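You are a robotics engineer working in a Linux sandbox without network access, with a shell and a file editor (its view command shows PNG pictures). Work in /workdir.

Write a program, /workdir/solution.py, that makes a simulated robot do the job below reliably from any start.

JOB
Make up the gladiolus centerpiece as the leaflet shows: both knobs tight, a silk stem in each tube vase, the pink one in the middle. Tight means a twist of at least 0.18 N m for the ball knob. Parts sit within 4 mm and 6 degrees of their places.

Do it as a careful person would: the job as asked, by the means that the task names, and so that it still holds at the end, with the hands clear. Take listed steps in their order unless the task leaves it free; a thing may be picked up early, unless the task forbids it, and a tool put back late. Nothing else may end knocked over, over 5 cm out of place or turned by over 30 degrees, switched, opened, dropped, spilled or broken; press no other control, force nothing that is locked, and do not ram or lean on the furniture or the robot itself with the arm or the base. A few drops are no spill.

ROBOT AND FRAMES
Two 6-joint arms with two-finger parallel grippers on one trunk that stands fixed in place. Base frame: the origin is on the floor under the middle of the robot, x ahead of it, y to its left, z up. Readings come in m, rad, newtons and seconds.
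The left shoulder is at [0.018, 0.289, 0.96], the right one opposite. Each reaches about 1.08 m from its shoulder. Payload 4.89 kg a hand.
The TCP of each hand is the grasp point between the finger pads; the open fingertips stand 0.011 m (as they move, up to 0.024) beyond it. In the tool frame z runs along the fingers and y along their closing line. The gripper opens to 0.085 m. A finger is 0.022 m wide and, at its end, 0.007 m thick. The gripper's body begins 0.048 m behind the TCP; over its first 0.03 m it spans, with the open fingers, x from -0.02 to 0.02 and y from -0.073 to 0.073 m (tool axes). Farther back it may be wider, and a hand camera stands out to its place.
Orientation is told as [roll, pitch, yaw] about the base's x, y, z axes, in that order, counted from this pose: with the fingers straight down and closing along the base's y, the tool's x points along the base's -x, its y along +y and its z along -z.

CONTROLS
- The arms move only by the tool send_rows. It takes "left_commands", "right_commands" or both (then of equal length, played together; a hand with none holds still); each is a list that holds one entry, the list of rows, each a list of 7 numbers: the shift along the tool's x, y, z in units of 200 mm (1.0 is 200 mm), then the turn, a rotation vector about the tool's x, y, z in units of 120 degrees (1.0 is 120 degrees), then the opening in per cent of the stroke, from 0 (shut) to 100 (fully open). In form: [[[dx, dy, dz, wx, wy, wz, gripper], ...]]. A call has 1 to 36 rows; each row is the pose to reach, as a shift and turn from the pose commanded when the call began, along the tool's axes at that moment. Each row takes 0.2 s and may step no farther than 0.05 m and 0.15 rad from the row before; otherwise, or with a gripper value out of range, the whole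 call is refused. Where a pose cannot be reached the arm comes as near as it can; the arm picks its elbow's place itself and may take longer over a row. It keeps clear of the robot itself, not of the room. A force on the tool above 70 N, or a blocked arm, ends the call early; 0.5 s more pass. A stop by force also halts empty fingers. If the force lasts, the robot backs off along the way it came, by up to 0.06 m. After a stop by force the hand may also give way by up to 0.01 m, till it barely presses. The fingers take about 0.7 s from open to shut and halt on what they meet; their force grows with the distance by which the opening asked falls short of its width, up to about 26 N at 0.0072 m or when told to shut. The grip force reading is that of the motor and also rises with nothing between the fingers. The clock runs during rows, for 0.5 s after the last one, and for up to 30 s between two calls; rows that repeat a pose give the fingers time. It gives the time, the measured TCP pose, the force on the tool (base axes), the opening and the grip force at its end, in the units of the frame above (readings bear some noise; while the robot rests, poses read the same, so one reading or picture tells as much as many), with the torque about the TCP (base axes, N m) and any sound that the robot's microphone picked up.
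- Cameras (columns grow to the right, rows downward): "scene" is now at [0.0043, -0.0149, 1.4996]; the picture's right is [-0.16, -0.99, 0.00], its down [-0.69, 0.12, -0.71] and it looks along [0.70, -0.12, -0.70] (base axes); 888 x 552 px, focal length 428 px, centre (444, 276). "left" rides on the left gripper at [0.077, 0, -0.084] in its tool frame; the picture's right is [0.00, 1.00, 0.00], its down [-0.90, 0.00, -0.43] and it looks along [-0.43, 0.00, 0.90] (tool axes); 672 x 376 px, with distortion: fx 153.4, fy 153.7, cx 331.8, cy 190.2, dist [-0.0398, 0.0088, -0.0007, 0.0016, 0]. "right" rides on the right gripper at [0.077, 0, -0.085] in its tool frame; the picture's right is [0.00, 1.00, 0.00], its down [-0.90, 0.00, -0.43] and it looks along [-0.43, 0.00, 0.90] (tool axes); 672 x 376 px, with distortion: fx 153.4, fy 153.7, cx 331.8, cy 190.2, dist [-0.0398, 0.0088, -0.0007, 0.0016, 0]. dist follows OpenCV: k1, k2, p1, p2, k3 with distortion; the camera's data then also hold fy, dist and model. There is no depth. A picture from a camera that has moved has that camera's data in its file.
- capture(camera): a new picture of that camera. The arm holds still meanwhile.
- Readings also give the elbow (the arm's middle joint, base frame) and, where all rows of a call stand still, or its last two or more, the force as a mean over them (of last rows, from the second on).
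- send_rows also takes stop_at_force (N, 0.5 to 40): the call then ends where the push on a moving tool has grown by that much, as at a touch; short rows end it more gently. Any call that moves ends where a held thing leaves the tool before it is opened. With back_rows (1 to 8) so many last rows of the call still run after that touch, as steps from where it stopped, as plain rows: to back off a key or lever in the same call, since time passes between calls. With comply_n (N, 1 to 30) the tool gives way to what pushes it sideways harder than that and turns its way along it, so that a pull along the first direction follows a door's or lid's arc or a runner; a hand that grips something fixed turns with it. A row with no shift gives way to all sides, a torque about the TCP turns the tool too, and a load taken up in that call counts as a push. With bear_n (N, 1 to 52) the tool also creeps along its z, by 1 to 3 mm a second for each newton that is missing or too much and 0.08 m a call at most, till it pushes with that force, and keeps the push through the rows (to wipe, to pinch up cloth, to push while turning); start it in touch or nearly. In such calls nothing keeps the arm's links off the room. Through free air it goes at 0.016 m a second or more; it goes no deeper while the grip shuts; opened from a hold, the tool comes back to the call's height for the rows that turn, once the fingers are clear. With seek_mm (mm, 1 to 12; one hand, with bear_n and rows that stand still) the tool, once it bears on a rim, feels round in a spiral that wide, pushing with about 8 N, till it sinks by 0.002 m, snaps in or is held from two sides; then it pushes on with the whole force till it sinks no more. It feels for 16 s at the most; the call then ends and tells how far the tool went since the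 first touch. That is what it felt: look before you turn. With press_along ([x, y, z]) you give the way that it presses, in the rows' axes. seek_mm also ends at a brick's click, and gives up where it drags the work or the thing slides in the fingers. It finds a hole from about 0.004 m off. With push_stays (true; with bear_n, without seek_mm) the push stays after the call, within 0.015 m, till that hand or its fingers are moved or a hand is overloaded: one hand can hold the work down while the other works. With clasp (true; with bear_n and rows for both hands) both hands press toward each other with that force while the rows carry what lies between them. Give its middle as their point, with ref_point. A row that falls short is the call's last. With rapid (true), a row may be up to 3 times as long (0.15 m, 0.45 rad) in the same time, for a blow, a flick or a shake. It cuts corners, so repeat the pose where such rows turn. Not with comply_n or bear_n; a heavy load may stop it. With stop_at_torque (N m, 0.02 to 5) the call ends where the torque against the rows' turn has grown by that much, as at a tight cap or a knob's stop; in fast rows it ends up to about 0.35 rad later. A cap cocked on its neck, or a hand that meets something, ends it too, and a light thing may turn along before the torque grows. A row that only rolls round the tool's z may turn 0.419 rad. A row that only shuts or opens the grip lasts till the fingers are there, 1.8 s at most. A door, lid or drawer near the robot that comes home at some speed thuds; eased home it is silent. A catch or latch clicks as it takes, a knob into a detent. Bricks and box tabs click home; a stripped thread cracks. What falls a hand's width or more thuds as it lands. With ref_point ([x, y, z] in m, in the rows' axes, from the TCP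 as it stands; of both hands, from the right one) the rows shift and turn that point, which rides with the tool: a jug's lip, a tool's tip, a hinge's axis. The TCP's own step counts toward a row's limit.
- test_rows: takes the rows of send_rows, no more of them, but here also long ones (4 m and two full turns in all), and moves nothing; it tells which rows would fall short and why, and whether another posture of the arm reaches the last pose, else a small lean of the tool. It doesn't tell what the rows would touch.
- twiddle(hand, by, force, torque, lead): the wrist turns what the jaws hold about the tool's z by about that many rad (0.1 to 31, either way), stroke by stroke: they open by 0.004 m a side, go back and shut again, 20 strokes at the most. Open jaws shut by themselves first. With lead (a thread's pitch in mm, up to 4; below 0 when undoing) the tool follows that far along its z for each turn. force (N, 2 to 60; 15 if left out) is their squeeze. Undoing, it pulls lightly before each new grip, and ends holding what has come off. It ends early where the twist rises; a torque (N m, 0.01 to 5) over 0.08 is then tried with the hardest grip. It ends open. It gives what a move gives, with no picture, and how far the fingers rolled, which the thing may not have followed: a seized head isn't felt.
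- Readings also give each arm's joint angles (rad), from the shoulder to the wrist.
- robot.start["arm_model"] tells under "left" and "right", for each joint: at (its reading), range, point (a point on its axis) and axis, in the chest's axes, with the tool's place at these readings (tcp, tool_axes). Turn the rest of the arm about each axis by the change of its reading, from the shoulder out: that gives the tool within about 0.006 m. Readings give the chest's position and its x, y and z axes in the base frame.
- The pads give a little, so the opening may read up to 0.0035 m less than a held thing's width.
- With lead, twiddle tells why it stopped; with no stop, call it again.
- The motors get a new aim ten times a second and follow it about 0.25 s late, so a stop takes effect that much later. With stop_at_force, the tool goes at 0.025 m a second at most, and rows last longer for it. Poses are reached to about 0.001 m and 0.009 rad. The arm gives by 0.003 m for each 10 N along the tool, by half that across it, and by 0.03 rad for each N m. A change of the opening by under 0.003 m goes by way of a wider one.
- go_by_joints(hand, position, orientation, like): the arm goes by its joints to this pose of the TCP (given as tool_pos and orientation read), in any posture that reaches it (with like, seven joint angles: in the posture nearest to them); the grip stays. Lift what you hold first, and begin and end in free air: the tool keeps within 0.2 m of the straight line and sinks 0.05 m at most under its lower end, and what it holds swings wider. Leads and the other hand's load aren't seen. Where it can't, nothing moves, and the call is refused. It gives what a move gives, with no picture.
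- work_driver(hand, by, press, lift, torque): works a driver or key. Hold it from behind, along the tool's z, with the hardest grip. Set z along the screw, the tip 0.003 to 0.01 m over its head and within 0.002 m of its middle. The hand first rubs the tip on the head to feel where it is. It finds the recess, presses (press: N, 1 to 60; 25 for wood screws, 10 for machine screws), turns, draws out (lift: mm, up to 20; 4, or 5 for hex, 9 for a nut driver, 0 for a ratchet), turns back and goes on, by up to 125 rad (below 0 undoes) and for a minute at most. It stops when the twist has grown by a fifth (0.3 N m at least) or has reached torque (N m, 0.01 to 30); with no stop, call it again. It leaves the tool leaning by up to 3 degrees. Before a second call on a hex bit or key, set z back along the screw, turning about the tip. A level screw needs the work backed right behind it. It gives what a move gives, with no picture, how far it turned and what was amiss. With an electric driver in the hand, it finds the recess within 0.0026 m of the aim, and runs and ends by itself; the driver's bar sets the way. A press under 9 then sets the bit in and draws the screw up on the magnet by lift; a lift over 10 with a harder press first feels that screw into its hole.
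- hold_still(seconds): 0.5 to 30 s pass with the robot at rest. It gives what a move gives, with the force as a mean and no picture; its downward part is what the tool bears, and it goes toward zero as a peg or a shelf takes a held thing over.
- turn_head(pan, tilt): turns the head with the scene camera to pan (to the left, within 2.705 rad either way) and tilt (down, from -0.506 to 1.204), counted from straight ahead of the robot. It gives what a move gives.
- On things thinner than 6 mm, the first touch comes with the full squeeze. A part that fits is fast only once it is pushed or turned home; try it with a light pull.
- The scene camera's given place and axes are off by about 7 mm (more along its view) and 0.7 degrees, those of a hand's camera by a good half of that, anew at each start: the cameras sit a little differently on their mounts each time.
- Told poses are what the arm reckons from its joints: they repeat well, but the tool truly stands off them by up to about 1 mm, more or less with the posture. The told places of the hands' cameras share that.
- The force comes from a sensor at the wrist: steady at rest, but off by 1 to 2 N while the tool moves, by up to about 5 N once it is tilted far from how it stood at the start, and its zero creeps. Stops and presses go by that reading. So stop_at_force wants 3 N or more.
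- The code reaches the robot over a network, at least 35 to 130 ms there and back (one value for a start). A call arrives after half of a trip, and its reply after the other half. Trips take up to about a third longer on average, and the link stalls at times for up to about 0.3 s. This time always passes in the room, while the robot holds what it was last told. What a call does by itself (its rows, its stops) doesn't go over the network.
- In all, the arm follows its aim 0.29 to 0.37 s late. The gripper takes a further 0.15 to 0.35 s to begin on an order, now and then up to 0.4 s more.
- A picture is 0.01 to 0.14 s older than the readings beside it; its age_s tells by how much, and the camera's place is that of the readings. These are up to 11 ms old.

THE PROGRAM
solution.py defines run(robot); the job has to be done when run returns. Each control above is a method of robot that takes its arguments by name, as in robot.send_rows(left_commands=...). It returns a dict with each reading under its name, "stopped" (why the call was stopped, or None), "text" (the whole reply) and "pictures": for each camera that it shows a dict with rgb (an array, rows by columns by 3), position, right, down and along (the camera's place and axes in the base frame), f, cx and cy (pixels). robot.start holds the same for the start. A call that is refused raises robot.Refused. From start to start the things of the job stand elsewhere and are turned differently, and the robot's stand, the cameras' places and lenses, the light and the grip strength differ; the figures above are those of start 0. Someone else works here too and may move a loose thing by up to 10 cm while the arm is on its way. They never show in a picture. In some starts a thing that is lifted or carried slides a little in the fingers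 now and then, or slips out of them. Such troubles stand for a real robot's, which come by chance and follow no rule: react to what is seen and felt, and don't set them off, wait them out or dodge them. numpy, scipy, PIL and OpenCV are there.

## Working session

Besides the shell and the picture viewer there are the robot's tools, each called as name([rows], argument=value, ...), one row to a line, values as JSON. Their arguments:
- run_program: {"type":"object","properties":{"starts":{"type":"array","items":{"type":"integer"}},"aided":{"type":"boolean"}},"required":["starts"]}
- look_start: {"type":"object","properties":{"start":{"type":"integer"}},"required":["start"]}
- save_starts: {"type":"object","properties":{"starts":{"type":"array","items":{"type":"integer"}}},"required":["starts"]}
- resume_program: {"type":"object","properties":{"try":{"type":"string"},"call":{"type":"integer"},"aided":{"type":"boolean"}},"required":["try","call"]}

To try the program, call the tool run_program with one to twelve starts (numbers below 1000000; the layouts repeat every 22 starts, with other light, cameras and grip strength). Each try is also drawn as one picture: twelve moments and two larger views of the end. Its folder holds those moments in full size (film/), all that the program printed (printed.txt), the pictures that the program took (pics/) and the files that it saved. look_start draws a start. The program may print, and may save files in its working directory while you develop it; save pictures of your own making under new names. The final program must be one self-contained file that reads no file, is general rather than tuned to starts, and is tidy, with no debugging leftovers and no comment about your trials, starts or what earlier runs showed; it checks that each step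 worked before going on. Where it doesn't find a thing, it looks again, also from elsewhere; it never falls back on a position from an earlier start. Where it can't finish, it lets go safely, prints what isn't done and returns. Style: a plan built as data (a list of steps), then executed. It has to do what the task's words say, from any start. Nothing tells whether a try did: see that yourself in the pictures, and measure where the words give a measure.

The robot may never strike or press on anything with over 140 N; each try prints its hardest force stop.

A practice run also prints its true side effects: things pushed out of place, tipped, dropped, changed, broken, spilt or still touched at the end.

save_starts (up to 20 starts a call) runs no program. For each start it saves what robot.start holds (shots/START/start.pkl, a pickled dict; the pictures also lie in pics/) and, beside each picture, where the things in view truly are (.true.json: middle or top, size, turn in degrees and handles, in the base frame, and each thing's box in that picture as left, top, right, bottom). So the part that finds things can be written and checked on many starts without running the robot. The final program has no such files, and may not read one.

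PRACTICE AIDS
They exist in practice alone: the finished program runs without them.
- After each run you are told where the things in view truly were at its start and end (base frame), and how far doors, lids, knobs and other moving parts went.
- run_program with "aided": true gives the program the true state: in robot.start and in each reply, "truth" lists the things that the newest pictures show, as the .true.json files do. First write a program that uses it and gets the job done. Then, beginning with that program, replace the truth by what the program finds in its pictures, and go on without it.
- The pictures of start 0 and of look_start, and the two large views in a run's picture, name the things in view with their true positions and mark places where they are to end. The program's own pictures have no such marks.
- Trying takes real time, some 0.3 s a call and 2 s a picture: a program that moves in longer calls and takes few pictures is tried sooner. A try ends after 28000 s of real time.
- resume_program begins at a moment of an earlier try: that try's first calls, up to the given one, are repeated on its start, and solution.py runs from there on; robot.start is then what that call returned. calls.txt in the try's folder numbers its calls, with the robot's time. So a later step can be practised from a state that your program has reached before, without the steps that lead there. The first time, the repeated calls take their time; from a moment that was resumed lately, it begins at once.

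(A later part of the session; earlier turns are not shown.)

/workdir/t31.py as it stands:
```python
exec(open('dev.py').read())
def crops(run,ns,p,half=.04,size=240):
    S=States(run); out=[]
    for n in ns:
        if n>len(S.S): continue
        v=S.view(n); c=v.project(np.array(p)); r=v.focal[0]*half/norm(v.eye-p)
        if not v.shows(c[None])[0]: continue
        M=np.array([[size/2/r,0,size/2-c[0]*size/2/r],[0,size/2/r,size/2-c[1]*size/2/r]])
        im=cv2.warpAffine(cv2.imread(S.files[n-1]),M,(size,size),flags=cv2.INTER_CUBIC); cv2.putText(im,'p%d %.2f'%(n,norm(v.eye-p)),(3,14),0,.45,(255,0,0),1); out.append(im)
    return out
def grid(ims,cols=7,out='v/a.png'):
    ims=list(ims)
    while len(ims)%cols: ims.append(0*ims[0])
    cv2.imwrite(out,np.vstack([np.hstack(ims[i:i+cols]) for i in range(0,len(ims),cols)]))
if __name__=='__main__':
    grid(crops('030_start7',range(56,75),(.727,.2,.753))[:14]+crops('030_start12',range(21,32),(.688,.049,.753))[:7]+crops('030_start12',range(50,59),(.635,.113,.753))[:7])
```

```bash
cd /workdir && sed -n 1,330p src/j_job.py
```

```text
# ---------------------------------------------------------------- the job

# Poses from which the left hand looks the bench over: x, y, z, yaw, pitch. The right hand mirrors them.
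VANTAGES = ((0.74, 0.44, 1.0, 0.0, 0.3), (0.8, 0.25, 0.96, 1.3, 0.0),
            (0.76, 0.08, 0.97, -0.3, 0.5), (0.78, 0.12, 0.96, -1.9, 0.0))
COUNTS = {RAIL: 1, HOLDER: 1, TUBE: 3, STEM: 3, KNOB: 2}
TIGHT = 0.225
SLIDES = np.arange(0, 0.031, 0.005)


@dataclass(frozen=True)
class Seat:
    """A place on the stand for one part; `number` picks the post or the hole."""
    kind: Kind
    number: int
    pink: bool = False

    @property
    def local(self):
        if self.kind is KNOB:
            return pose((POSTS[self.number], 0, RAIL_TOP))
        return pose((HOLES[self.number], 0, TUBE_SEAT + 0.008 * (self.kind is STEM)))


class Job:
    def __init__(self, robot):
        self.link = Link(robot)
        self.arms = [Arm(self.link, side) for side in ('right', 'left')]
        self.head_mount = np.zeros(6)
        self.bench = Bench()
        self.planner = Planner(self.arms, self.bench)
        self.stand = None
        self.mounted = {}
        self.filling = None
        self.surveys = self.fumbles = 0

    @property
    def laden(self):
        return next((arm for arm in self.arms if arm.load is not None), None)

    def height(self, thing):
        return thing.frame[2, 3] - self.stand.frame[2, 3]

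    # ------------------------------------------------------------ getting about

    def drive(self, arm, goal, opening=None):
        arm.aim = arm.frame
        if not self.planner.is_clear(arm, arm.aim):
            arm.ease(within_reach(arm, backed(arm.aim, 0.06) if arm.load is None else shifted(arm.aim, 0.06 * Z)))
        speed = dict(pace=0.04, swing=0.13) if arm.load is None else dict(pace=0.025, swing=0.09)
        if arm.move(*self.planner.route(arm, goal), opening=opening, **speed):
            raise Failed(f'the {arm.side} arm was stopped on its way')

    def park(self, *arms):
        for arm in arms:
            if displacement(arm.frame, arm.home) > 0.02:
                self.drive(arm, arm.home)

    def travel(self, arm, goal, opening=None):
        self.park(*(other for other in self.arms if other is not arm))
        self.drive(arm, goal, opening)

    def close_in(self, arm, goal):
        start = arm.aim
        if not arm.settle(goal, 6):
            arm.ease(start)
            raise Failed(f'something is in the way of the {arm.side} hand')

    # ------------------------------------------------------------ looking

    def overview(self):
        self.park(*self.arms)
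        self.link.call('turn_head', pan=-0.1, tilt=0.72)
        return self.link.view('scene', self.head_mount)

    def sweep(self, arm):
        """Pictures from the hand's vantage points, which are a little different at each survey."""
        views = []
        for x, y, z, yaw, pitch in VANTAGES:
            shift = 0.05 * heading(2.4 * self.surveys) * (self.surveys > 0)
            frame = within_reach(arm, pose(shift + (x, -arm.inward * y, z), tool_axes(-arm.inward * yaw, pitch)))
            if margins(arm, frame[None], arm.balls, self.bench.solids())[1] > 0.03:
                self.travel(arm, frame, 0.0)
                views.append(arm.look())
        return views

    def calibrate_hands(self, views):
        """Finds the three boards and, from them, how each hand's camera sits on its mount; each helps with the other."""
        self.bench.things.clear()
        for arm in self.arms:
            arm.mount[:] = 0
        for _ in range(4):
            known, search = len(self.bench.things), Search(views, *BETWEEN_ARMS)
            for kind in (BASE, RAIL, HOLDER):
                self.bench.discover(kind, 1, search, enough=0.1)
            fits = [self.bench.fit(board, views) for board in self.bench.things]
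            if fits:
                adjust(fits, (8, 6, 5, 4, 3, 2, 1.5, 1.5), [(arm.mount, HAND_MOUNT) for arm in self.arms])
            self.bench.things = [Thing(fit.kind, fit.frame, fit.kind.rests[0]) for fit in fits if fit.agreement > 0.65]
            if known == 3:
                break
        if not self.bench.loose(BASE):
            raise Failed('the base is not in sight')
        self.stand = self.bench.loose(BASE)[0]

    def calibrate_head(self, scene):
        """Shifts and then fits the head's camera so that it shows the boards where they are known to be."""
        self.head_mount[:] = 0
        search, corner = Search([scene], *BETWEEN_ARMS), -20 * CELL * (X + Y)
        scores = sum(search.scores(board.rest, shifted(board.frame, corner), (41, 41)) for board in self.bench.things)
        offset = corner + CELL * np.r_[np.unravel_index(scores.argmax(), scores.shape), 0]
        self.head_mount[:3] = -offset @ scene.told[:3, :3]
        adjust([self.bench.fit(board, [scene], freedom={0: 0.0003, 1: 0.0003}) for board in self.bench.things],
               mounts=[(self.head_mount, HEAD_MOUNT)])

    def has_rail(self, shows):
        """Takes the base for a stand with its rail if the test `shows` then finds it. Tells whether it does."""
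        self.stand.kind = STAND
        if not shows(self.stand):
            self.stand.kind = BASE
        return self.stand.kind is STAND

    def survey(self, is_first=False):
        """Looks the whole bench over and finds all loose parts anew. Tells whether none is missing.

        A part that was lost at its seat may have dropped into it, so that seat is looked at too.
        """
        views = [view for arm in self.arms for view in self.sweep(arm)] + [self.overview()]
        self.surveys += 1
        if is_first:
            self.calibrate_hands(views[:-1])
            self.calibrate_head(views[-1])
            self.bench.discover(LEAFLET, 2, Search(views[-1:], *BACK_OF_BENCH))
        self.mounted.pop(self.filling, None)
        self.bench.things = [self.stand, *self.bench.loose(LEAFLET), *self.mounted.values()]
        near, wide = Search(views, *BETWEEN_ARMS), Search(views, *WORK_AREA)
        if self.filling is RAIL:
            self.has_rail(lambda stand: self.bench.locate(stand, near, BASE.enough))
        if not (self.bench.locate(self.stand, near) or self.bench.confirm(self.stand, views)):
            raise Failed('the base is not in sight')
        if isinstance(seat := self.filling, Seat):
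            part = Thing(seat.kind, seat.local, seat.kind.rests[0], self.stand, seat.pink)
            if self.bench.shows_seated(part, views):
                self.bench.things.append(part)
                self.mounted[seat] = part
        counts = {kind: count for kind, count in COUNTS.items() if kind is not RAIL or self.stand.kind is BASE}
        for kind, count in counts.items():
            self.bench.discover(kind, count, wide if kind is STEM else near)
        self.bench.map_bare_top(views[-1])
        return all(self.bench.count(kind) == count for kind, count in counts.items())

    def sight(self, arm):
        """A picture from a laden hand. It renews the load's pose in the fingers, and has the load masked out.

        A long part that does not show clearly where it was is looked for farther down, as it may have slid.
        """
        view, load = arm.look(), arm.load
        pads = backed(view.tool, 0.012 - fingertip(arm.width))
        fit = refit(self.bench.fit(load, [view], view.tool @ arm.hold, GRIP_PLAY, pads), 9)
        if load.kind in (TUBE, STEM) and fit.agreement < 0.85 and fit.looked_for > 50:
            slid = clearest(adjust([replace(fit, frame=view.tool @ arm.first_hold @ pose(-slide * Z))]) for slide in SLIDES)
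            if slid.agreement > max(0.5, fit.agreement + 0.14):
                fit, arm.hold = slid, inverse(view.tool) @ slid.frame
        if fit.agreement > 0.35:
            load.local = inverse(view.tool) @ fit.frame
        load.cover(view, 2)
        return view

    def track(self, thing, views):
        """Renews the thing's pose from the pictures. Tells whether it is still where it was.

        One picture does not tell for sure how a knob or a stem rests that has moved; that takes a survey.
        """
        before, around = thing.frame, (thing.middle - 0.14, thing.middle + 0.14)
        if not self.bench.confirm(thing, views):
            is_found = self.bench.locate(thing, Search(views[-1:], *around))
            if not is_found or thing.kind in (KNOB, STEM) and thing.has_left(before):
                raise Failed(f'the {thing.kind.name} is not where it was')
        return not thing.has_left(before)

    # ------------------------------------------------------------ picking up and setting down

    def reach_for(self, choose):
        """Goes to just short of the grasp that `choose` plans, looking twice on the way; plans anew if things have moved."""
        for _ in range(6):
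            carry = choose()
            if not np.isfinite(carry.cost):
                raise Failed(f'no hand can get at the {carry.thing.kind.name}')
            arm, landmark = carry.arm, carry.thing.carrier or carry.thing
            self.travel(arm, within_reach(arm, backed(carry.grasp, 0.11)), carry.opening)
            views = [arm.look()]
            if self.track(landmark, views):
                self.close_in(arm, backed(carry.grasp, 0.04))
                if self.track(landmark, views + [arm.look()]):
                    return carry
        raise Failed(f'the {landmark.kind.name} does not stay in place')

    def close_on(self, carry):
        """Goes in along the fingers and grips; checks that the fingers hold the width expected."""
        arm, kind = carry.arm, carry.thing.kind
        blocked = arm.ease(carry.grasp, 5)
        if not blocked:
            arm.grip(0.0)
        if blocked or abs(arm.width - HANDLING[kind].width) > 0.004:
            self.fumbles += 1
            self.let_go(arm, kind)
            raise Failed(f'the {arm.side} hand got no proper grip on the {kind.name}')

    def take(self, carry):
        self.close_on(carry)
        arm, part = carry.arm, carry.thing
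        arm.holds(part, part.frame @ carry.spin)
        self.mounted = {seat: other for seat, other in self.mounted.items() if other is not part}
        return arm

    def let_go(self, arm, kind):
        arm.load = None
        arm.grip(HANDLING[kind].opening)
        arm.ease(within_reach(arm, backed(arm.aim, 0.06)))

    def drag(self, carry):
        arm, start = carry.arm, carry.arm.aim
        stroke = (carry.place.frame - carry.thing.frame)[:3, 3]
        if arm.ease(backed(carry.grasp, -0.008), 3):
            arm.move(shifted(arm.aim, stroke), pace=0.0015, bear_n=5, press_along=(-arm.aim[2, :3]).tolist())
            arm.aim = arm.frame
        arm.ease(within_reach(arm, shifted(start, stroke)))

    def fetch(self, parts, place):
        """Lifts the handiest of the parts in a grip that can take it to the place, regripping on the bench if need be.

        A part that has fallen where the fingers do not get round it is first dragged toward the open.
        """
        def choose():
            carry = cheapest(self.planner.carry(part, place) for part in parts)
            carry.cost += 2 * LAST_RESORT * (self.fumbles > 1)
            fallen = [part for part in parts if part.kind is RAIL or is_fallen(part.kind, part.frame)]
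            return cheapest([carry] + [self.planner.drag(part) for part in fallen if carry.cost > LAST_RESORT])

        for _ in range(6):
            carry = self.reach_for(choose)
            if carry.is_drag:
                self.fumbles = 0
                self.drag(carry)
                raise Failed(f'the {carry.thing.kind.name} had to be dragged clear first')
            arm, self.fumbles = self.take(carry), 0
            arm.ease(shifted(arm.aim, LIFT * Z))
            if carry.place is place:
                return arm
            self.set_down(arm, carry.place)
        raise Failed(f'the {parts[0].kind.name} could not be got into the right grip')

    def lower(self, arm, height, force):
        """Brings the load's foot to this height, unless it touches first. Tells whether it touched."""
        return arm.ease(shifted(arm.aim, (height - self.height(arm.load)) * Z), force, rest=1)

    def withdraw(self, arm, height, trouble):
        self.lower(arm, height, 15)
        raise Failed(trouble)

    def set_down(self, arm, place):
        """The last stretch goes by feel, as the part may hang lower in the fingers than it seems to."""
        part, ground = arm.load, place.frame[2, 3] - TABLE
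        frame = place.frame @ self.planner.aim_at(arm, place)[1]
        self.travel(arm, shifted(frame, place.rise * Z) @ inverse(part.local))
        self.sight(arm)
        self.close_in(arm, shifted(frame, 0.035 * Z) @ inverse(part.local))
        touched = self.lower(arm, ground - 0.03, 4)
        if not touched or self.height(part) - ground > 0.026:
            self.withdraw(arm, ground + place.rise, f'the {part.kind.name} found no footing')
        part.put(place.frame)
        part.rest = place.rest
        self.let_go(arm, part.kind)

    def empty_hands(self):
        """Puts a part that is in hand down on a free spot, or on another if that does not work."""
        arm = self.laden
        if arm is None:
            return
        rests = [ways[arm.load.kind] for ways in (READY, FALLEN) if arm.load.kind in ways]
        spots = [spot for rest in rests for spot in self.planner.free_spots(arm.load, rest)]
        spots.sort(key=lambda spot: self.planner.aim_at(arm, spot)[0] + 5 * (spot.rest is not rests[0]))
        for spot in spots[:4]:
            try:
                self.set_down(arm, spot)
            except Failed as trouble:
                print(f'while emptying the hand: {trouble}')
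            if arm.load is None:
                return
        raise Failed(f'there is nowhere to put the {arm.load.kind.name} down')

    # ------------------------------------------------------------ fitting parts to the stand

    def offer(self, kind, goal, entry, pink=False, into=None):
        """Brings a part of this kind to the height `entry` over its goal, a pose on the stand. Returns the arm."""
        def place():
            return Place(self.stand.frame @ goal, rise=entry + 0.02 - goal[2, 3], into=into)

        def over(height):
            return shifted(self.stand.frame @ goal @ spin, (height - goal[2, 3]) * Z) @ inverse(arm.load.local)

        parts = [part for part in self.bench.loose(kind) if part.pink == pink]
        if self.laden is None and not parts:
            raise Failed(f'no such {kind.name} is in sight')
        arm = self.laden or self.fetch(parts, place())
        view = self.sight(arm)
        for _ in range(4):
            cost, spin = self.planner.aim_at(arm, place())
            if not np.isfinite(cost):
                raise Failed(f'the {arm.side} hand cannot bring the {kind.name} to its seat')
            self.travel(arm, self.planner.lookout(arm, view, over(entry + 0.02), self.stand))
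            view = self.sight(arm)
            if self.track(self.stand, [view]):
                self.travel(arm, over(entry + 0.02))
                views = [view, self.sight(arm)]
                if kind is STEM or self.track(self.stand, views):
                    self.close_in(arm, over(entry))
                    return arm
        raise Failed('the stand does not stay in place')

    def feel_for(self, arm, rim, sink, floor, offsets, pivot=None):
        """Lowers the load toward `floor` at one offset after another, till its foot goes `sink` deeper than a rim.

        The rim's height is the given one, or that of most touches if they are higher. Returns the depth found, or zero.
        """
        over, touches = arm.aim, []
        for offset in offsets:
            arm.ease(sway(offset, pivot) @ over)
            self.lower(arm, floor, 4)
            depth = max(rim, np.median(touches or rim)) - self.height(arm.load)
```

```bash
cd /workdir && sed -n 331,600p src/j_job.py; cat src/z_dev.py x_stress.py
```

```text
            if depth > sink:
                return depth
            touches.append(self.height(arm.load))
            over = shifted(over, ((arm.frame - over)[2, 3] + 0.003) * Z)
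            arm.ease(sway(offset, pivot) @ over, rest=0)
        arm.ease(over)
        return 0.0

    def work_in(self, arm, height, pivot=None):
        """Lowers the load's foot to this height, wobbling it past edges. Tells whether it got there."""
        for phase, radius in enumerate((0.002, 0.0013, 0.0028, 0.002, 0.0035)):
            if self.height(arm.load) > height + 0.001:
                self.lower(arm, height - 0.004, 6)
            if self.height(arm.load) < height + 0.003:
                return True
            top = shifted(arm.aim, 0.0015 * Z)
            rows = [sway(radius * heading(phase + 2.5 * (i // 2)), pivot) @ shifted(top, -0.00018 * i * Z) for i in range(32)]
            if arm.send([top] * 2 + rows + [shifted(top, -0.0065 * Z)] * 2, stop_at_force=8):
                arm.ease(top)
                self.sight(arm)
        return False

    def leave(self, arm, part, seat):
        """Lets go of a part at its seat, and looks from above and from the side whether it stays there."""
        part.put(self.stand.frame @ seat.local, self.stand)
        self.mounted[seat] = part
        self.let_go(arm, part.kind)
        views = [arm.look()]
        arm, beside = self.planner.side_view(part)
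        self.travel(arm, beside, 0.0)
        views.append(arm.look())
        if not self.track(self.stand, views) or self.bench.shows_seated(part, views) is False:
            raise Failed(f'the {part.kind.name} does not show in its seat')

    def bring_within_reach(self):
        """Slides the stand, if need be and if there is room, to where an upright hand reaches both posts."""
        for _ in range(4):
            if self.planner.is_handy(self.stand) or self.planner.slide(self.stand).arm is None:
                break
            self.empty_hands()
            carry = self.reach_for(lambda: self.planner.slide(self.stand))
            self.close_on(carry)
            arm, level = carry.arm, self.stand.frame[2, 3]
            goal = flat(*carry.place.frame[:2, 3], yaw_of(carry.place.frame), level)
            arm.move(goal @ inverse(self.stand.frame) @ arm.aim, pace=0.005, swing=0.04, stop_at_force=15)
            reached = arm.frame @ inverse(carry.spin @ carry.grip)
            self.stand.put(flat(*reached[:2, 3], yaw_of(reached), level))
            self.let_go(arm, STAND)
            self.track(self.stand, [arm.look()])
        if not self.mounted and self.stand.frame[:3, 0] @ (self.stand.middle - self.arms[0].root) > 0:
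            self.stand.put(self.stand.frame @ spun(np.pi))

    def set_on_stud(self, seat):
        """Sets a knob on its stud. A first touch beside the hole tells how high it stands when it is not on."""
        arm = self.offer(KNOB, seat.local, STUD_TOP + 0.006)
        offsets = [0.0045 * arm.aim[:3, 1], *probes(0.002, 0.004)]
        if not 0 < self.feel_for(arm, 0.0, 0.0011, RAIL_TOP, offsets) < 0.005:
            self.withdraw(arm, STUD_TOP + 0.025, 'the knob does not find the stud')
        return arm

    def run_down(self, arm, torque):
        """Turns the knob under the fingers till it resists. Tells whether it did."""
        for _ in range(4):
            reply = self.link.call('twiddle', hand=arm.side, by=31, force=15, torque=torque, lead=1.0)
            arm.aim = arm.frame
            if reply['stopped']:
                return 'twist' in reply['stopped']
        return False

    def thread_tube(self, seat, hole):
        """Brings a tube's foot through the rail's hole. That it passed there tells how it leans."""
        arm = self.offer(TUBE, seat.local, RAIL_TOP + 0.005)
        tube, through, gripped = arm.load, COLLAR_TOP - 0.008, TUBE_LENGTH - 0.012
        if not (self.feel_for(arm, RAIL_TOP, 0.005, through - 0.004, probes(0.004, 0.008)) and self.work_in(arm, through)
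                and self.bench.confirm(self.stand, [self.sight(arm)], just_seen=True)):
            self.withdraw(arm, RAIL_TOP + 0.025, 'the tube vase does not go through the rail')
        centre, pinch = apply(self.stand.frame, hole), apply(tube.frame, gripped * Z)
        arm.holds(tube, along(pinch, unit(pinch - centre)) @ spun(yaw_of(tube.frame)) @ pose(-gripped * Z))
        return arm

    def twist(self, arm):
        return self.link.call('hold_still', seconds=0.5)[f'{arm.side}_wrist_torque'][2]

    # ------------------------------------------------------------ the steps

    def find_parts(self):
        if not self.survey(is_first=True):
            self.survey(is_first=True)

    def mount_rail(self):
        self.filling = RAIL
        if self.stand.kind is STAND:
            return
        arm = self.offer(RAIL, pose(COLLAR_TOP * Z), STUD_TOP + 0.004)
        if not self.work_in(arm, COLLAR_TOP) or self.height(arm.load) < COLLAR_TOP - 0.003:
            self.withdraw(arm, STUD_TOP + 0.025, 'the rail does not go onto the posts')
        self.bench.things.remove(arm.load)
        self.let_go(arm, RAIL)
        if not self.has_rail(lambda stand: self.bench.confirm(stand, [arm.look()])):
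            raise Failed('the rail does not show on the posts')

    def start_knob(self, post):
        self.filling = seat = Seat(KNOB, post)
        self.bring_within_reach()
        if seat in self.mounted:
            arm = self.take(self.reach_for(lambda: self.planner.regrip(self.mounted[seat], TURNING)))
        else:
            arm = self.set_on_stud(seat)
        knob, arm.load = arm.load, None
        self.run_down(arm, 0.08)
        self.leave(arm, knob, seat)

    def tighten_knob(self, post):
        """Presses the stand down by the knob, so that it stays put, and turns in small steps while reading the twist."""
        self.filling = None
        self.bring_within_reach()
        carry = self.reach_for(lambda: self.planner.regrip(self.mounted[Seat(KNOB, post)], TURNING))
        arm = carry.arm
        unloaded = np.mean([self.twist(arm) for _ in range(4)])
        self.close_on(carry)
        arm.move(backed(arm.aim, -0.005), pace=0.001)
        twists = [0.0] * 3
        while len(twists) < 25 and np.mean(twists[-3:]) < TIGHT:
            arm.move(arm.aim @ spun(0.04))
            twists.append(arm.read('wrist_torque')[2] - unloaded)
        arm.move(arm.frame)
        tight = np.mean(twists[-3:]) >= TIGHT or self.run_down(arm, TIGHT)
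        self.let_go(arm, KNOB)
        if not tight:
            raise Failed('the knob does not get tight')

    def seat_tube(self, number):
        """Once a tube is through the rail it is let go there in any case; if it stands too high, it is taken again."""
        self.filling = seat = Seat(TUBE, number)
        hole = HOLES[number], 0, RAIL_MIDDLE
        if seat not in self.mounted:
            arm = self.thread_tube(seat, hole)
        elif self.height(self.mounted[seat]) > TUBE_SEAT + 0.003:
            arm = self.take(self.reach_for(lambda: self.planner.regrip(self.mounted[seat], SEATING[TUBE])))
            arm.ease(shifted(arm.aim, 0.005 * Z), 6)
        else:
            return
        tube, pivot = arm.load, apply(self.stand.frame, hole)
        arm.settle(flat(*pivot[:2], yaw_of(tube.frame), tube.frame[2, 3]) @ inverse(tube.local))
        self.work_in(arm, BASE_TOP + 0.009)
        if self.feel_for(arm, BASE_TOP, 0.005, TUBE_SEAT - 0.004, probes(0.0035, 0.007), pivot):
            self.work_in(arm, TUBE_SEAT, pivot)
        self.leave(arm, tube, seat)
        if self.height(tube) > TUBE_SEAT + 0.003:
            raise Failed('the tube vase is not down in its socket')

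    def plant_stem(self, number, pink):
        """The stem is let go a little above the vase's floor, where the fingers are still clear of its mouth.

        If it lands on the mouth or the rail instead, it is askew in the fingers, and is put down to be taken anew.
        """
        self.filling = seat = Seat(STEM, number, pink)
        if seat in self.mounted:
            return
        vase, mouth, release = self.mounted[Seat(TUBE, number)], TUBE_SEAT + TUBE_LENGTH, shifted(seat.local, 0.017 * Z)
        arm = self.offer(STEM, release, mouth + 0.012, pink, vase)
        self.lower(arm, release[2, 3], 4)
        if self.height(arm.load) > release[2, 3] + 0.015:
            self.lower(arm, mouth + 0.04, 15)
            self.empty_hands()
            raise Failed('the stem does not go into its vase')
        if self.bench.shows_seated(vase, [self.sight(arm)]) is False:
            self.withdraw(arm, mouth + 0.03, 'the vase is no longer where the stem went')
        self.leave(arm, arm.load, seat)

    def inspect(self):
        scene = self.overview()
        if not (self.bench.confirm(self.stand, [scene]) or self.bench.locate(self.stand, Search([scene], *BETWEEN_ARMS))):
            raise Failed('the stand is not in sight')
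        for part in self.mounted.values():
            if part.kind is not STEM and self.bench.shows_seated(part, [scene]) is False:
                raise Failed(f'a {part.kind.name} does not show in its seat')

    # ------------------------------------------------------------ after trouble

    def recover(self, attempt):
        """Makes ready for another attempt: a part still in hand gets one more try, else all is looked at anew."""
        if attempt % 2 == 0 or self.laden is None:
            self.empty_hands()
            if not self.survey():
                self.survey()

    def lay_down_here(self):
        if (arm := self.laden) is not None:
            self.lower(arm, -0.01, 4)
            self.let_go(arm, arm.load.kind)

    def give_up(self):
        for action in (self.empty_hands, self.lay_down_here, lambda: self.park(*self.arms)):
            try:
                action()
            except Failed as trouble:
                print(f'while clearing up: {trouble}')


FAR, MIDDLE, NEAR = 0, 1, -1
PLAN = [
    ('find the parts', Job.find_parts),
    ('set the rail on the posts', Job.mount_rail),
    ('screw a knob onto the far post', Job.start_knob, FAR),
    ('tighten the far knob', Job.tighten_knob, FAR),
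    ('screw a knob onto the near post', Job.start_knob, NEAR),
    ('tighten the near knob', Job.tighten_knob, NEAR),
    ('stand a tube vase in the far hole', Job.seat_tube, FAR),
    ('stand a tube vase in the middle hole', Job.seat_tube, MIDDLE),
    ('stand a tube vase in the near hole', Job.seat_tube, NEAR),
    ('put a white stem in the far vase', Job.plant_stem, FAR, False),
    ('put the pink stem in the middle vase', Job.plant_stem, MIDDLE, True),
    ('put a white stem in the near vase', Job.plant_stem, NEAR, False),
    ('clear the hands and look the centerpiece over', Job.inspect),
]
ATTEMPTS = 16


def carry_out(job, title, action, *arguments):
    """Does one step of the plan, with several attempts. Tells whether it worked."""
    for attempt in range(ATTEMPTS):
        try:
            if attempt and action not in (Job.find_parts, Job.inspect):
                job.recover(attempt)
            action(job, *arguments)
            return True
        except (Failed, ValueError) as trouble:
            print(f'{title}: {trouble}')
    return False


def run(robot):
    job = Job(robot)
    for number, step in enumerate(PLAN):
        if not carry_out(job, *step):
            job.give_up()
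            print('Not done: ' + '; '.join(title for title, *_ in PLAN[number:]))
            return
    print('The centerpiece is made up.')


# ================= development hooks
import pickle, time as _time
def _t(job=None): return '%6.1f'%_L[0].readings['time']
_L=[None]
def _p(f): return '(%.4f %.4f %.4f %s)'%(*f[:3,3],'y%.1f'%np.degrees(yaw_of(f)) if f[2,2]>.95 else 'b%.0f t%.2f'%(np.degrees(bearing(f[:3,2])),f[2,2]))
def _wrap(cls,name,after=None,before=None):
    old=getattr(cls,name)
    def new(self,*a,**k):
        if before: before(self,*a,**k)
        r=old(self,*a,**k)
        if after: after(self,r,*a,**k)
        return r
    setattr(cls,name,new)
_n=[0]; _pics=[0]; _S=[]; _J=[None]
def _ri(t):
    R=[*t.kind.rests,*t.kind.perches]; return R.index(t.rest) if t.rest in R else 0
def _call(s,r,control,**k):
    _L[0]=s; _n[0]+=1
    if control=='capture':
        _pics[0]+=1; j=_J[0]
        _S.append(dict(cam=k['camera'],call=_n[0],camera={a.side:a.camera for a in j.arms},pic={a:b for a,b in r['pictures'][k['camera']].items() if a!='rgb'},read={a:b for a,b in s.readings.items() if a not in('pictures','arm_model','text','truth')},
            mounts=[m.copy() for m in (j.arms[0].mount,j.arms[1].mount,j.head_mount)],things=[(t.kind.name,t.frame,getattr(t.carrier,'side',None) or (t.carrier and 'stand'),t.pink,_ri(t)) for t in j.bench.things]))
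        pickle.dump(dict(S=_S,bare=j.bench.bare.astype(np.float16) if j.bench.bare is not None else None),open('states.pkl','wb'))
    for ln in r['text'].split('\n'):
        if 'sound' in ln.lower() or 'heard' in ln: print(_t(),'  SOUND',ln[:150])
    if 'bear_n' in k: print(_t(),'  bear',r['stopped'],r.get('left_tool_pos'),r.get('right_tool_pos'),r.get('left_force'),r.get('right_force'))
    if control=='twiddle': print(_t(),'  twiddle',r.get('fingers rolled'),r['stopped'],r[k['hand']+'_tool_pos'],r[k['hand']+'_force'])
    elif r['stopped'] and ('as much as was asked' not in r['stopped'] or k.get('stop_at_force')==15) or 'out of reach' in r['text']: print(_t(),'  !! call',_n[0],(r['stopped'] or r['text'])[:110],r.get('left_tool_pos'),r.get('right_tool_pos'))
_wrap(Link,'call',_call)
_adj=adjust; _last=[]
def adjust(fits,*a,**k):
    r=_adj(fits,*a,**k)
    if len(fits)>1: print('   joint',[(f.kind.name,round(float(f.agreement),2)) for f in fits])
    return r
_rf=refit
def refit(*a,**k):
    r=_rf(*a,**k); _last.append(r); return r
_sc=stalk_contrast
def stalk_contrast(*a):
    r=_sc(*a); print('    stalk',r and round(float(r),2)); return r
def _b(s,thing,*a,**k): _last.clear(); s._was=thing.frame
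_wrap(Bench,'confirm',lambda s,r,t,v,**k:print(_t(),'  confirm p%d'%_pics[0],t.kind.name,r,'a%.2f n%d'%(_last[0].agreement,_last[0].looked_for),'d%.1f'%(1000*displacement(s._was,t.frame)),_p(t.frame)),_b)
_wrap(Bench,'best_place',lambda s,r,t,S,R,tb:R and print('   best',t.kind.name,'%.2f'%r[0],(_p(r[1]),[*t.kind.rests,*t.kind.perches].index(r[2])) if r[1] is not None else None,'PINK'*int(t.kind is STEM and r[1] is not None and is_pink(r[1],S.views))))
def _s0(s,arm,**k): arm._h=arm.hold
def _s1(s,r,arm,**k):
    d=inverse(arm.first_hold)@arm.load.local
    print(_t(),'  in hand p%d'%_pics[0],'a%.2f n%d'%(_last[-1].agreement,_last[-1].looked_for),np.round(d[:3,3]*1000,1),np.round(turn_vector(d)*1000),'JUMP'*(arm._h is not arm.hold))
_wrap(Job,'sight',_s1,_s0)
_wrap(Bench,'shows_seated',lambda s,r,p,v,**k:print(_t(),'  in place p%d'%_pics[0],p.kind.name,r,*['a%.2f n%d %s'%(f.agreement,f.looked_for,np.round((f.frame-s._was)[:3,3]*1000)) for f in _last]),_b)
_rfo=Job.reach_for
def _reach(s,choose):
    def ch():
        c=choose()
        if c.arm is not None: print(_t(),' DRAG' if c.is_drag else ' take',c.thing.kind.name,c.arm.side,'c%.1f p%.2f x%.3f r%.2f'%(c.cost,np.arctan2(c.grip[0,2],-c.grip[2,2]),c.grip[0,3],c.grip[2,1]),_p(c.thing.frame),'->',c.place and _p(c.place.frame),'cpu %.0f'%_time.process_time())
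        return c
    return _rfo(s,ch)
Job.reach_for=_reach
_wrap(Arm,'grip',lambda arm,r,o:o==0 and print(_t(),'  gripped w%.4f'%arm.width,arm.read('grip_force'),arm.force,'call',_n[0]))
_wrap(Job,'lower',lambda s,r,arm,h,f:print(_t(),'  lower to %.3f:'%h,r,'%.4f'%s.height(arm.load),arm.force))
_wrap(Job,'calibrate_head',lambda s,r,*a:print('   mounts',*[np.round(m*1000,1) for m in (s.arms[0].mount,s.arms[1].mount,s.head_mount)]))
_wrap(Job,'drag',lambda s,r,c:print(_t(),'  dragged',_p(c.arm.frame),'call',_n[0]))
_co=carry_out
def carry_out(job,title,*a):
    _L[0]=job.link; _J[0]=job; print(_t(),'STEP',title,'call',_n[0],'cpu %.0f'%_time.process_time())
    return _co(job,title,*a)
_mv=Arm.move
def _move(s,*w,**k):
    tw=len(w)==1 and abs(displacement(s.aim,w[0])-.13*.04)<1e-6
    r=_mv(s,*w,**k)
    if tw: print(' %.2f/%.0f'%(s.read('wrist_torque')[2],s.force[2]),end='')
    return r
Arm.move=_move

import builtins as _bi
_log=open('log.txt','w')
_pr=_bi.print
def print(*a,**k):
    _pr(*a,**k,file=_log,flush=True)
    t=' '.join(map(str,a))
    if not t.startswith(' ') and not t[:1].isdigit() and not t.startswith('-'): _pr(*a,**k)

_run=run
def run(robot):
    import traceback
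    try: _run(robot)
    except Exception: print('CRASH',traceback.format_exc()[-900:]); raise
    finally: print('end t%.0f cpu %.0f calls %d pics %d'%(_L[0].readings['time'],_time.process_time(),_n[0],_pics[0]))

# ---- dev only: forced drops
_R=[None]; _todo={}; _due=[None]
_send=Arm.send
def _drop(arm):
    t=arm.load; print(_t(),' FORCED DROP',t.kind.name,np.round(t.middle,3),'call',_n[0]); _todo[t.kind]-=1; _due[0]=None
    arm.load=None; _send(arm,[arm.aim]*3,min(.085,arm.width+.008)); arm.load=t; arm.lose()
def _ssend(arm,frames,opening=None,**o):
    if arm.load is not None and _due[0] is not None and arm.load.middle[2]-TABLE>0.04:
        k=int((_due[0]-arm.link.readings['time'])/.2)
        if k<len(frames):
            if k>0: _send(arm,frames[:k],opening,**o)
            if arm.load is not None: _drop(arm)
    return _send(arm,frames,opening,**o)
Arm.send=_ssend
def _took(s,arm,carry):
    k=carry.thing.kind; _due[0]=None
    if _todo.get(k,0)>0 and not (k is RAIL and _todo[k]==1): _due[0]=s.link.readings['time']+_R[0].uniform(3,17)
_wrap(Job,'take',_took)
_ci=Job.close_in
def _close(s,arm,goal):
    if arm.load is not None and arm.load.kind is RAIL and _todo[RAIL]==1 and norm((goal-s.stand.frame)[:2,3])<.1:
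        r=_R[0]; d=s.stand.frame[:3,:3]@(r.uniform(-.02,.02),r.choice([-1,1])*r.uniform(.002,.03),r.uniform(0,.03))
        arm.move(shifted(arm.aim,d)@spun(r.normal(0,.08))); _drop(arm)
    return _ci(s,arm,goal)
Job.close_in=_close
_run2=run
def run(robot):
    _R[0]=np.random.default_rng(int(np.asarray(robot.start['pictures']['scene']['rgb'],int).sum()))
    _todo.update({RAIL:1,KNOB:1,TUBE:2})
    _run2(robot)
```

```bash
cd /workdir && ls runs | tail -15; grep -n "in hand" runs/037_start112/log.txt | sed -n 1,60p | cut -c1-150; cat dev.py | cut -c1-200
```

```text
036_start109
036_start110
036_start111
037_start112
037_start113
037_start114
037_start115
037_start116
037_start117
037_start118
037_start119
037_start120
037_start121
037_start122
037_start123
27:  91.9   in hand p12 a0.68 n139 [ 0.2  0.3 -0.1] [ 0. -1.  2.] 
28: 101.0   in hand p13 a0.74 n139 [-0.3  0.3  0.4] [0. 1. 2.] 
30: 105.7   in hand p14 a0.71 n139 [-0.2  0.3  0.2] [0. 1. 1.] 
68: 277.3   in hand p36 a0.75 n125 [-0.2  0.8  0.4] [ 1.  1. -1.] 
69: 285.5   in hand p37 a0.69 n139 [-0.2  0.9  0.3] [ 1. -1. -0.] 
71: 290.2   in hand p38 a0.68 n139 [-0.1  0.8  0.3] [ 1. -0. -2.] 
102: 454.5   in hand p56 a0.61 n14 [ 1.  -0.  -0.6] [ 0. -5.  0.] 
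108: 500.1   in hand p59 a0.76 n13 [0.5 0.2 0.3] [ 0. -1. -0.] 
109: 507.2   in hand p60 a0.76 n13 [0.5 0.3 0.2] [ 0. -1. -0.] 
111: 511.3   in hand p61 a0.69 n12 [ 0.7  0.1 -0.3] [ 0. -3. -0.] 
130: 764.7   in hand p68 a0.67 n14 [0.4 0.1 0.2] [ 0. -1. -0.] 
131: 772.6   in hand p69 a0.78 n14 [0.2 0.  0.6] [0. 2. 0.] 
133: 776.5   in hand p70 a0.78 n14 [0.4 0.1 0.6] [ 0.  1. -0.] 
152:1026.9   in hand p77 a0.83 n65 [1.6 0.3 0.2] [  0. -12.   0.] 
169:1115.6   in hand p89 a0.75 n66 [ 2.6  0.3 -0.6] [  1. -12.  -0.] 
170:1121.8   in hand p90 a0.74 n66 [ 2.5  0.2 -0.3] [  1. -12.  -0.] 
172:1126.0   in hand p91 a0.83 n66 [ 2.4  0.5 -0.6] [ 2. -6.  0.] 
200:1278.0   in hand p110 a0.90 n67 [ 1.4  0.3 -0.3] [  1. -12.  -0.] 
201:1281.5   in hand p111 a0.76 n66 [ 1.7  0.2 -1.5] [  1. -11.  -0.] 
203:1285.8   in hand p112 a0.89 n68 [-11.1   0.2   2.3] [ 1. 77. -0.] 
226:1361.4   in hand p113 a0.28 n67 [-11.1   0.2   2.3] [ 1. 77. -0.] 
227:1366.0   in hand p114 a0.14 n67 [-11.1   0.2   2.3] [ 1. 77. -0.] 
229:1370.3   in hand p115 a0.26 n67 [-11.1   0.2   2.3] [ 1. 77. -0.] 
252:1455.3   in hand p116 a0.21 n67 [-11.1   0.2   2.3] [ 1. 77. -0.] 
270:1576.0   in hand p128 a0.76 n36 [0.4 0.9 0.5] [ 4.  5. -0.] 
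279:1610.0   in hand p133 a0.87 n77 [0.5 0.2 0.2] [-0. -1. -0.] 
280:1615.5   in hand p134 a0.81 n79 [ 1.   0.3 -0.6] [ 0. -2. -0.] 
282:1619.4   in hand p135 a0.83 n79 [ 1.1  0.4 -0.8] [ 1.  0. -0.] 
285:1628.2   in hand p136 a0.82 n52 [ 2.3  0.6 -0.3] [ 2. -5. -0.] 
298:1707.1   in hand p142 a0.41 n94 [ 0.5  0.2 -1.1] [-2.  3.  0.] 
304:1752.0   in hand p145 a0.87 n68 [ 2.   0.1 -1.6] [ 0. -9. -0.] 
305:1756.1   in hand p146 a0.85 n67 [ 1.7 -0.  -0.6] [ -0. -11.  -0.] 
307:1760.1   in hand p147 a0.88 n66 [1.3 0.1 0.5] [  1. -11.  -0.] 
310:1766.4   in hand p148 a0.86 n44 [2.9 0.2 0.3] [  1. -23.  -0.] 
321:1806.5   in hand p153 a0.92 n47 [-0.  -0.1 -0.2] [-3. -0. -0.] 
322:1811.9   in hand p154 a0.88 n52 [ 0.1 -0.1 -0.2] [-3. -0. -0.] 
324:1817.6   in hand p155 a0.86 n52 [ 1.7 -0.1  0. ] [-2. -6. -0.] 
326:1831.6   in hand p156 a0.00 n0 [ 1.7 -0.1  0. ] [-2. -6. -0.] 
337:1864.3   in hand p161 a0.91 n52 [-0.8  1.4 -0.3] [ 5.  3. -0.] 
338:1875.0   in hand p162 a0.93 n52 [-0.2  1.4 -0.7] [ 5.  2. -0.] 
340:1879.9   in hand p163 a0.88 n52 [ 0.2  1.5 -0.8] [ 6.  1. -0.] 
342:1893.5   in hand p164 a0.00 n0 [ 0.2  1.5 -0.8] [ 6.  1. -0.] 
353:1924.7   in hand p169 a0.91 n52 [-0.9  0.3  0. ] [ 1.  3. -0.] 
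354:1935.0   in hand p170 a0.93 n52 [-0.2  0.3 -0.4] [-0.  2. -0.] 
358:1935.0   in hand p171 a0.93 n52 [-0.4  0.3 -0.3] [-0.  3. -0.] 
359:1938.0   in hand p172 a0.93 n52 [-0.3  0.3 -0.4] [-0.  3. -0.] 
361:1943.5   in hand p173 a0.72 n52 [-1.   0.5 -0.1] [ 2.  4. -0.] 
363:1957.6   in hand p174 a0.00 n0 [-1.   0.5 -0.1] [ 2.  4. -0.] 
import glob,pickle,json
for f in sorted(glob.glob('/workdir/src/[a-y]_*.py')): exec(compile(open(f).read(),f,'exec'))
def toolpose(pic):
    v=View(pic,np.zeros(6)); return v
def draw(view,fits=(),k=3,crop=None):
    im=cv2.resize(np.clip(view.rgb*(0.6+0.4*view.free[...,None]),0,255).astype(np.uint8)[:,:,::-1],None,fx=k,fy=k,interpolation=cv2.INTER_CUBIC)
    for f in fits:
        for m in f.matches:
            if m.view is view:
                e=m.misses(f.frame)
                for p,q,d in zip(m.pixels,view.project(apply(f.frame,m.points)),e):
                    cv2.circle(im,tuple(np.round((q+.5)*k-.5).astype(int)),1,(255,0,0),-1)
                    cv2.circle(im,tuple(np.round((p+.5)*k-.5).astype(int)),1,(0,255,0) if abs(d)<.8 else (0,0,255),-1)
    if crop is not None: im=im[crop[1]*k:crop[3]*k,crop[0]*k:crop[2]*k]
    return im
def loadpic(path,mount=None,width=None,side='right'):
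    d=json.load(open(path.replace('.png','.json'))); d['rgb']=cv2.imread(path)[:,:,::-1].copy()
    v=View(d,np.zeros(6) if mount is None else mount)
    if width is not None:
        cam=pose((0.077,0,-0.085),np.array([[0,1,0],[-.9026,0,-.4305],[-.4305,0,.9026]]).T)
        v.tool=v.told@inverse(cam)
        for hull in hand_hulls(width): v.hide(apply(v.tool,hull),4)
    return v
MOUNT1=np.array([0.00007,0.00136,0.0006,-0.00375,-0.0037,0.0051])
def survey(s):
    d=pickle.load(open(glob.glob(f'/workdir/runs/02[45]_start{s}/survey.pkl')[0],'rb'))
    V=[]; T=[]
    for e in d['D']:
        v=View(e['pic'],np.zeros(6)); V.append(v)
        if e['cam']!='scene':
            cam=pose((0.077,0,-0.085),np.array([[0,1,0],[-.9026,0,-.4305],[-.4305,0,.9026]]).T)
            v.tool=v.told@inverse(cam)
            for hull in hand_hulls(e['width']): v.hide(apply(v.tool,hull),4)
        for t in (e['truth']['things'] if isinstance(e['truth'],dict) else e['truth']):
            if 'size' in t and not any(o['name']==t['name'] and o['centre']==t['centre'] for o in T): T.append(t)
    return V,T,d['start']
def picpath(run,n):
    fs=sorted(glob.glob(glob.glob(f'/workdir/runs/{run}*')[0]+'/pics/*.png'))[3:]
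    return fs[n-1]
def sheet(run,ns,out='/workdir/v/sheet.png',k=1,cols=2):
    ims=[]
    for n in ns:
        im=cv2.imread(picpath(run,n)); im=cv2.resize(im,(int(672*k),int(376*k)),interpolation=cv2.INTER_CUBIC)
        cv2.putText(im,'p%d'%n,(5,20),0,.6,(0,255,255),2); ims.append(im)
    while len(ims)%cols: ims.append(0*ims[0])
    cv2.imwrite(out,np.vstack([np.hstack(ims[i:i+cols]) for i in range(0,len(ims),cols)]))
ALLK={k.name:k for k in list(globals().values()) if isinstance(k,Kind)}
class States:
    def __init__(s,run):
        s.run=run; s.dir=glob.glob(f'/workdir/runs/{run}*')[0]; d=pickle.load(open(s.dir+'/states.pkl','rb')); s.S=d['S']; s.bare=d['bare']
        s.files=sorted(glob.glob(s.dir+'/pics/*.png'))[3:]
        s.mounts=dict(zip(('right','left','scene'),[m.copy() for m in s.S[-1]['mounts']]))
    def view(s,n):
        e=s.S[n-1]; pic=dict(e['pic']); pic['rgb']=cv2.imread(s.files[n-1])[:,:,::-1].copy(); v=View(pic,s.mounts[e['cam']]); v.cam=e['cam']; v.n=n
        if e['cam']!='scene':
            r=e['read']; side=e['cam']
            v.tool=pose(r[side+'_tool_pos'],Rotation.from_euler('xyz',r[side+'_orientation']).as_matrix()@TOOL_DOWN); v.width=r[side+'_grip_width']
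            if e.get('camera'): v.tool=pose(v.tool[:3,3],v.told[:3,:3]@e['camera'][side][:3,:3].T); v.told=v.tool@e['camera'][side]
            for hull in hand_hulls(v.width): v.hide(apply(v.tool,hull),4)
        return v
    def bench(s,n):
        B=Bench(); B.bare=None if s.bare is None else s.bare.astype(float)
        for name,f,c,pink,r in s.S[n-1]['things']:
            t=Thing(ALLK[name],f,[*ALLK[name].rests,*ALLK[name].perches][r],None,pink); t.where=c; B.things.append(t)
        return B
Kind.__repr__=lambda s:s.name; Rest.__repr__=lambda s:"rest"
```

```bash
cd /workdir && cat t63.py t36.py t90.py | cut -c1-220; cat sub.py
```

```text
exec(open('dev.py').read())
import sys
S=States(sys.argv[1]); ims=[]; crop=tuple(map(int,sys.argv[3].split(','))); k=int(sys.argv[4])
for n in map(int,sys.argv[2].split(',')):
    v=S.view(n); B=S.bench(n); im=draw(v,k=k,crop=crop); im2=im.copy()
    for t in B.things:
        if t.where in('left','right'):
            for q in v.project(apply(t.frame,t.kind.outline(apply(inverse(t.frame),v.eye))[:,:3])): cv2.circle(im2,(int((q[0]+.5-crop[0])*k),int((q[1]+.5-crop[1])*k)),1,(0,0,255),-1)
    cv2.putText(im,'p%d'%n,(5,20),0,.6,(0,255,255),2); ims.append(np.vstack([im,im2]))
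cv2.imwrite('v/a.png',np.hstack(ims))
exec(open('t31.py').read().split("if __name__")[0])
import sys,time
NAME={BASE:'vase stand base',STAND:'vase stand base',RAIL:'top rail',HOLDER:'tube holder',KNOB:'ball knob',TUBE:'tube vase',STEM:'silk gladiolus',LEAFLET:'leaflet'}
CEN={BASE:.064,STAND:.064,RAIL:.006,HOLDER:.013,KNOB:.0165,TUBE:.0725,STEM:.179}
_bp=Bench.best_place; LK=[]
def bp(s,*a): r=_bp(s,*a); LK.append(r[0]); return r
Bench.best_place=bp
def redo(run,ns,T=None):
    S=States(run); V=[S.view(n) for n in ns]; B=S.bench(ns[0]); B.things=[t for t in B.things if t.kind in(BASE,STAND,LEAFLET) or t.where=='stand']
    for t in B.things: t.rest=t.kind.rests[0]
    st=B.loose(BASE,STAND)[0]; near,wide=Search(V,*BETWEEN_ARMS),Search(V,*WORK_AREA); out=[]; t0=time.time()
    for t in B.things:
        if t.where=='stand': t.put(t.frame,st)
    LK.clear(); B.locate(st,near); out.append('%s %.2f'%(st.kind.name,max(LK)))
    if st.kind is STAND:
        for kind,seats in((KNOB,[(x,0,RAIL_TOP) for x in POSTS]),(TUBE,[(x,0,.012) for x in HOLES]),(STEM,[(x,0,.02) for x in HOLES])):
            for p in seats:
                t=Thing(kind,pose(p),kind.rests[0],st); there=[o for o in B.things if o.kind is kind and o.carrier is st and norm(o.local[:3,3]-p)<.02]
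                for o in there: B.things.remove(o)
                r=B.shows_seated(t,V); B.things+=there
                if bool(r)!=bool(there) or t.local[2,3]!=p[2] and r: out.append('SEAT?%s%s%s'%(kind.name[:4],r,np.round(t.local[:3,3],3)))
                elif there: out.append('ok')
    for kind,c in COUNTS.items():
        if kind is RAIL and st.kind is STAND: continue
        out.append('|'+kind.name[:4])
        for k in range(c-B.count(kind)):
            t=Thing(kind,pose(),kind.rests[0]); R=[*kind.rests,*kind.perches]; LK.clear()
            if not B.locate(t,wide if kind is STEM else near): out.append('none'); break
            m=apply(t.local,CEN[kind]*Z); e=min([norm(m-x['centre']) for x in T if x['name']==NAME[kind]]+[.999]) if T and kind is not HOLDER else 0
            out.append('%.2f'%max(LK)+('r%d'%R.index(t.rest) if R.index(t.rest) else '')+('(e%.0f)'%(e*1000) if e>.003 else '')
              +('[b%.0f t%.1f]'%(np.degrees(bearing(t.local[:3,2])),t.local[2,2]) if kind in(TUBE,KNOB) and t.local[2,2]<.9 else '')+('P' if kind is STEM and is_pink(t.local,V) else ''))
            B.things.append(t)
    print(run[4:],' '.join(out),'%.0fs'%(time.time()-t0),flush=True); return S,V,B
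def save(name,S,B): pickle.dump((S.bare,[(t.kind.name,t.frame,[*t.kind.rests,*t.kind.perches].index(t.rest),t.pink,t.carrier is not None) for t in B.things]),open('v/drop%s.pkl'%name,'wb'))
if __name__=='__main__':
  for s in sys.argv[1:]:
    if ':' in s:
        st,n=s.split(':'); S,V,B=redo('030_start'+st,range(int(n),int(n)+9)); save(st+'_'+n,S,B)
    else:
        n0,n1,T=pickle.load(open('runs/031_start%s/drop.pkl'%s,'rb')); S,V,B=redo('031_start'+s,range(n0+1,n1+1),T); save(s,S,B)
exec(open('t31.py').read().split("if __name__")[0])
import sys
run=sys.argv[1]; a,b=map(int,sys.argv[2].split('-')); p=eval(sys.argv[3]); half=float(sys.argv[4]) if len(sys.argv)>4 else .12
grid(crops(run,range(a,b+1),p,half,330),cols=4)
def sub(f,a,b,n=1):
    f='/workdir/src/'+f; s=open(f).read(); assert s.count(a)>=1,(f,a); assert n==0 or s.count(a)==n,(f,a,s.count(a)); open(f,'w').write(s.replace(a,b))
def between(f,a,b,new):
    f='/workdir/src/'+f; s=open(f).read(); i=s.index(a); j=s.index(b,i) if b else len(s); open(f,'w').write(s[:i]+new+s[j:])
```

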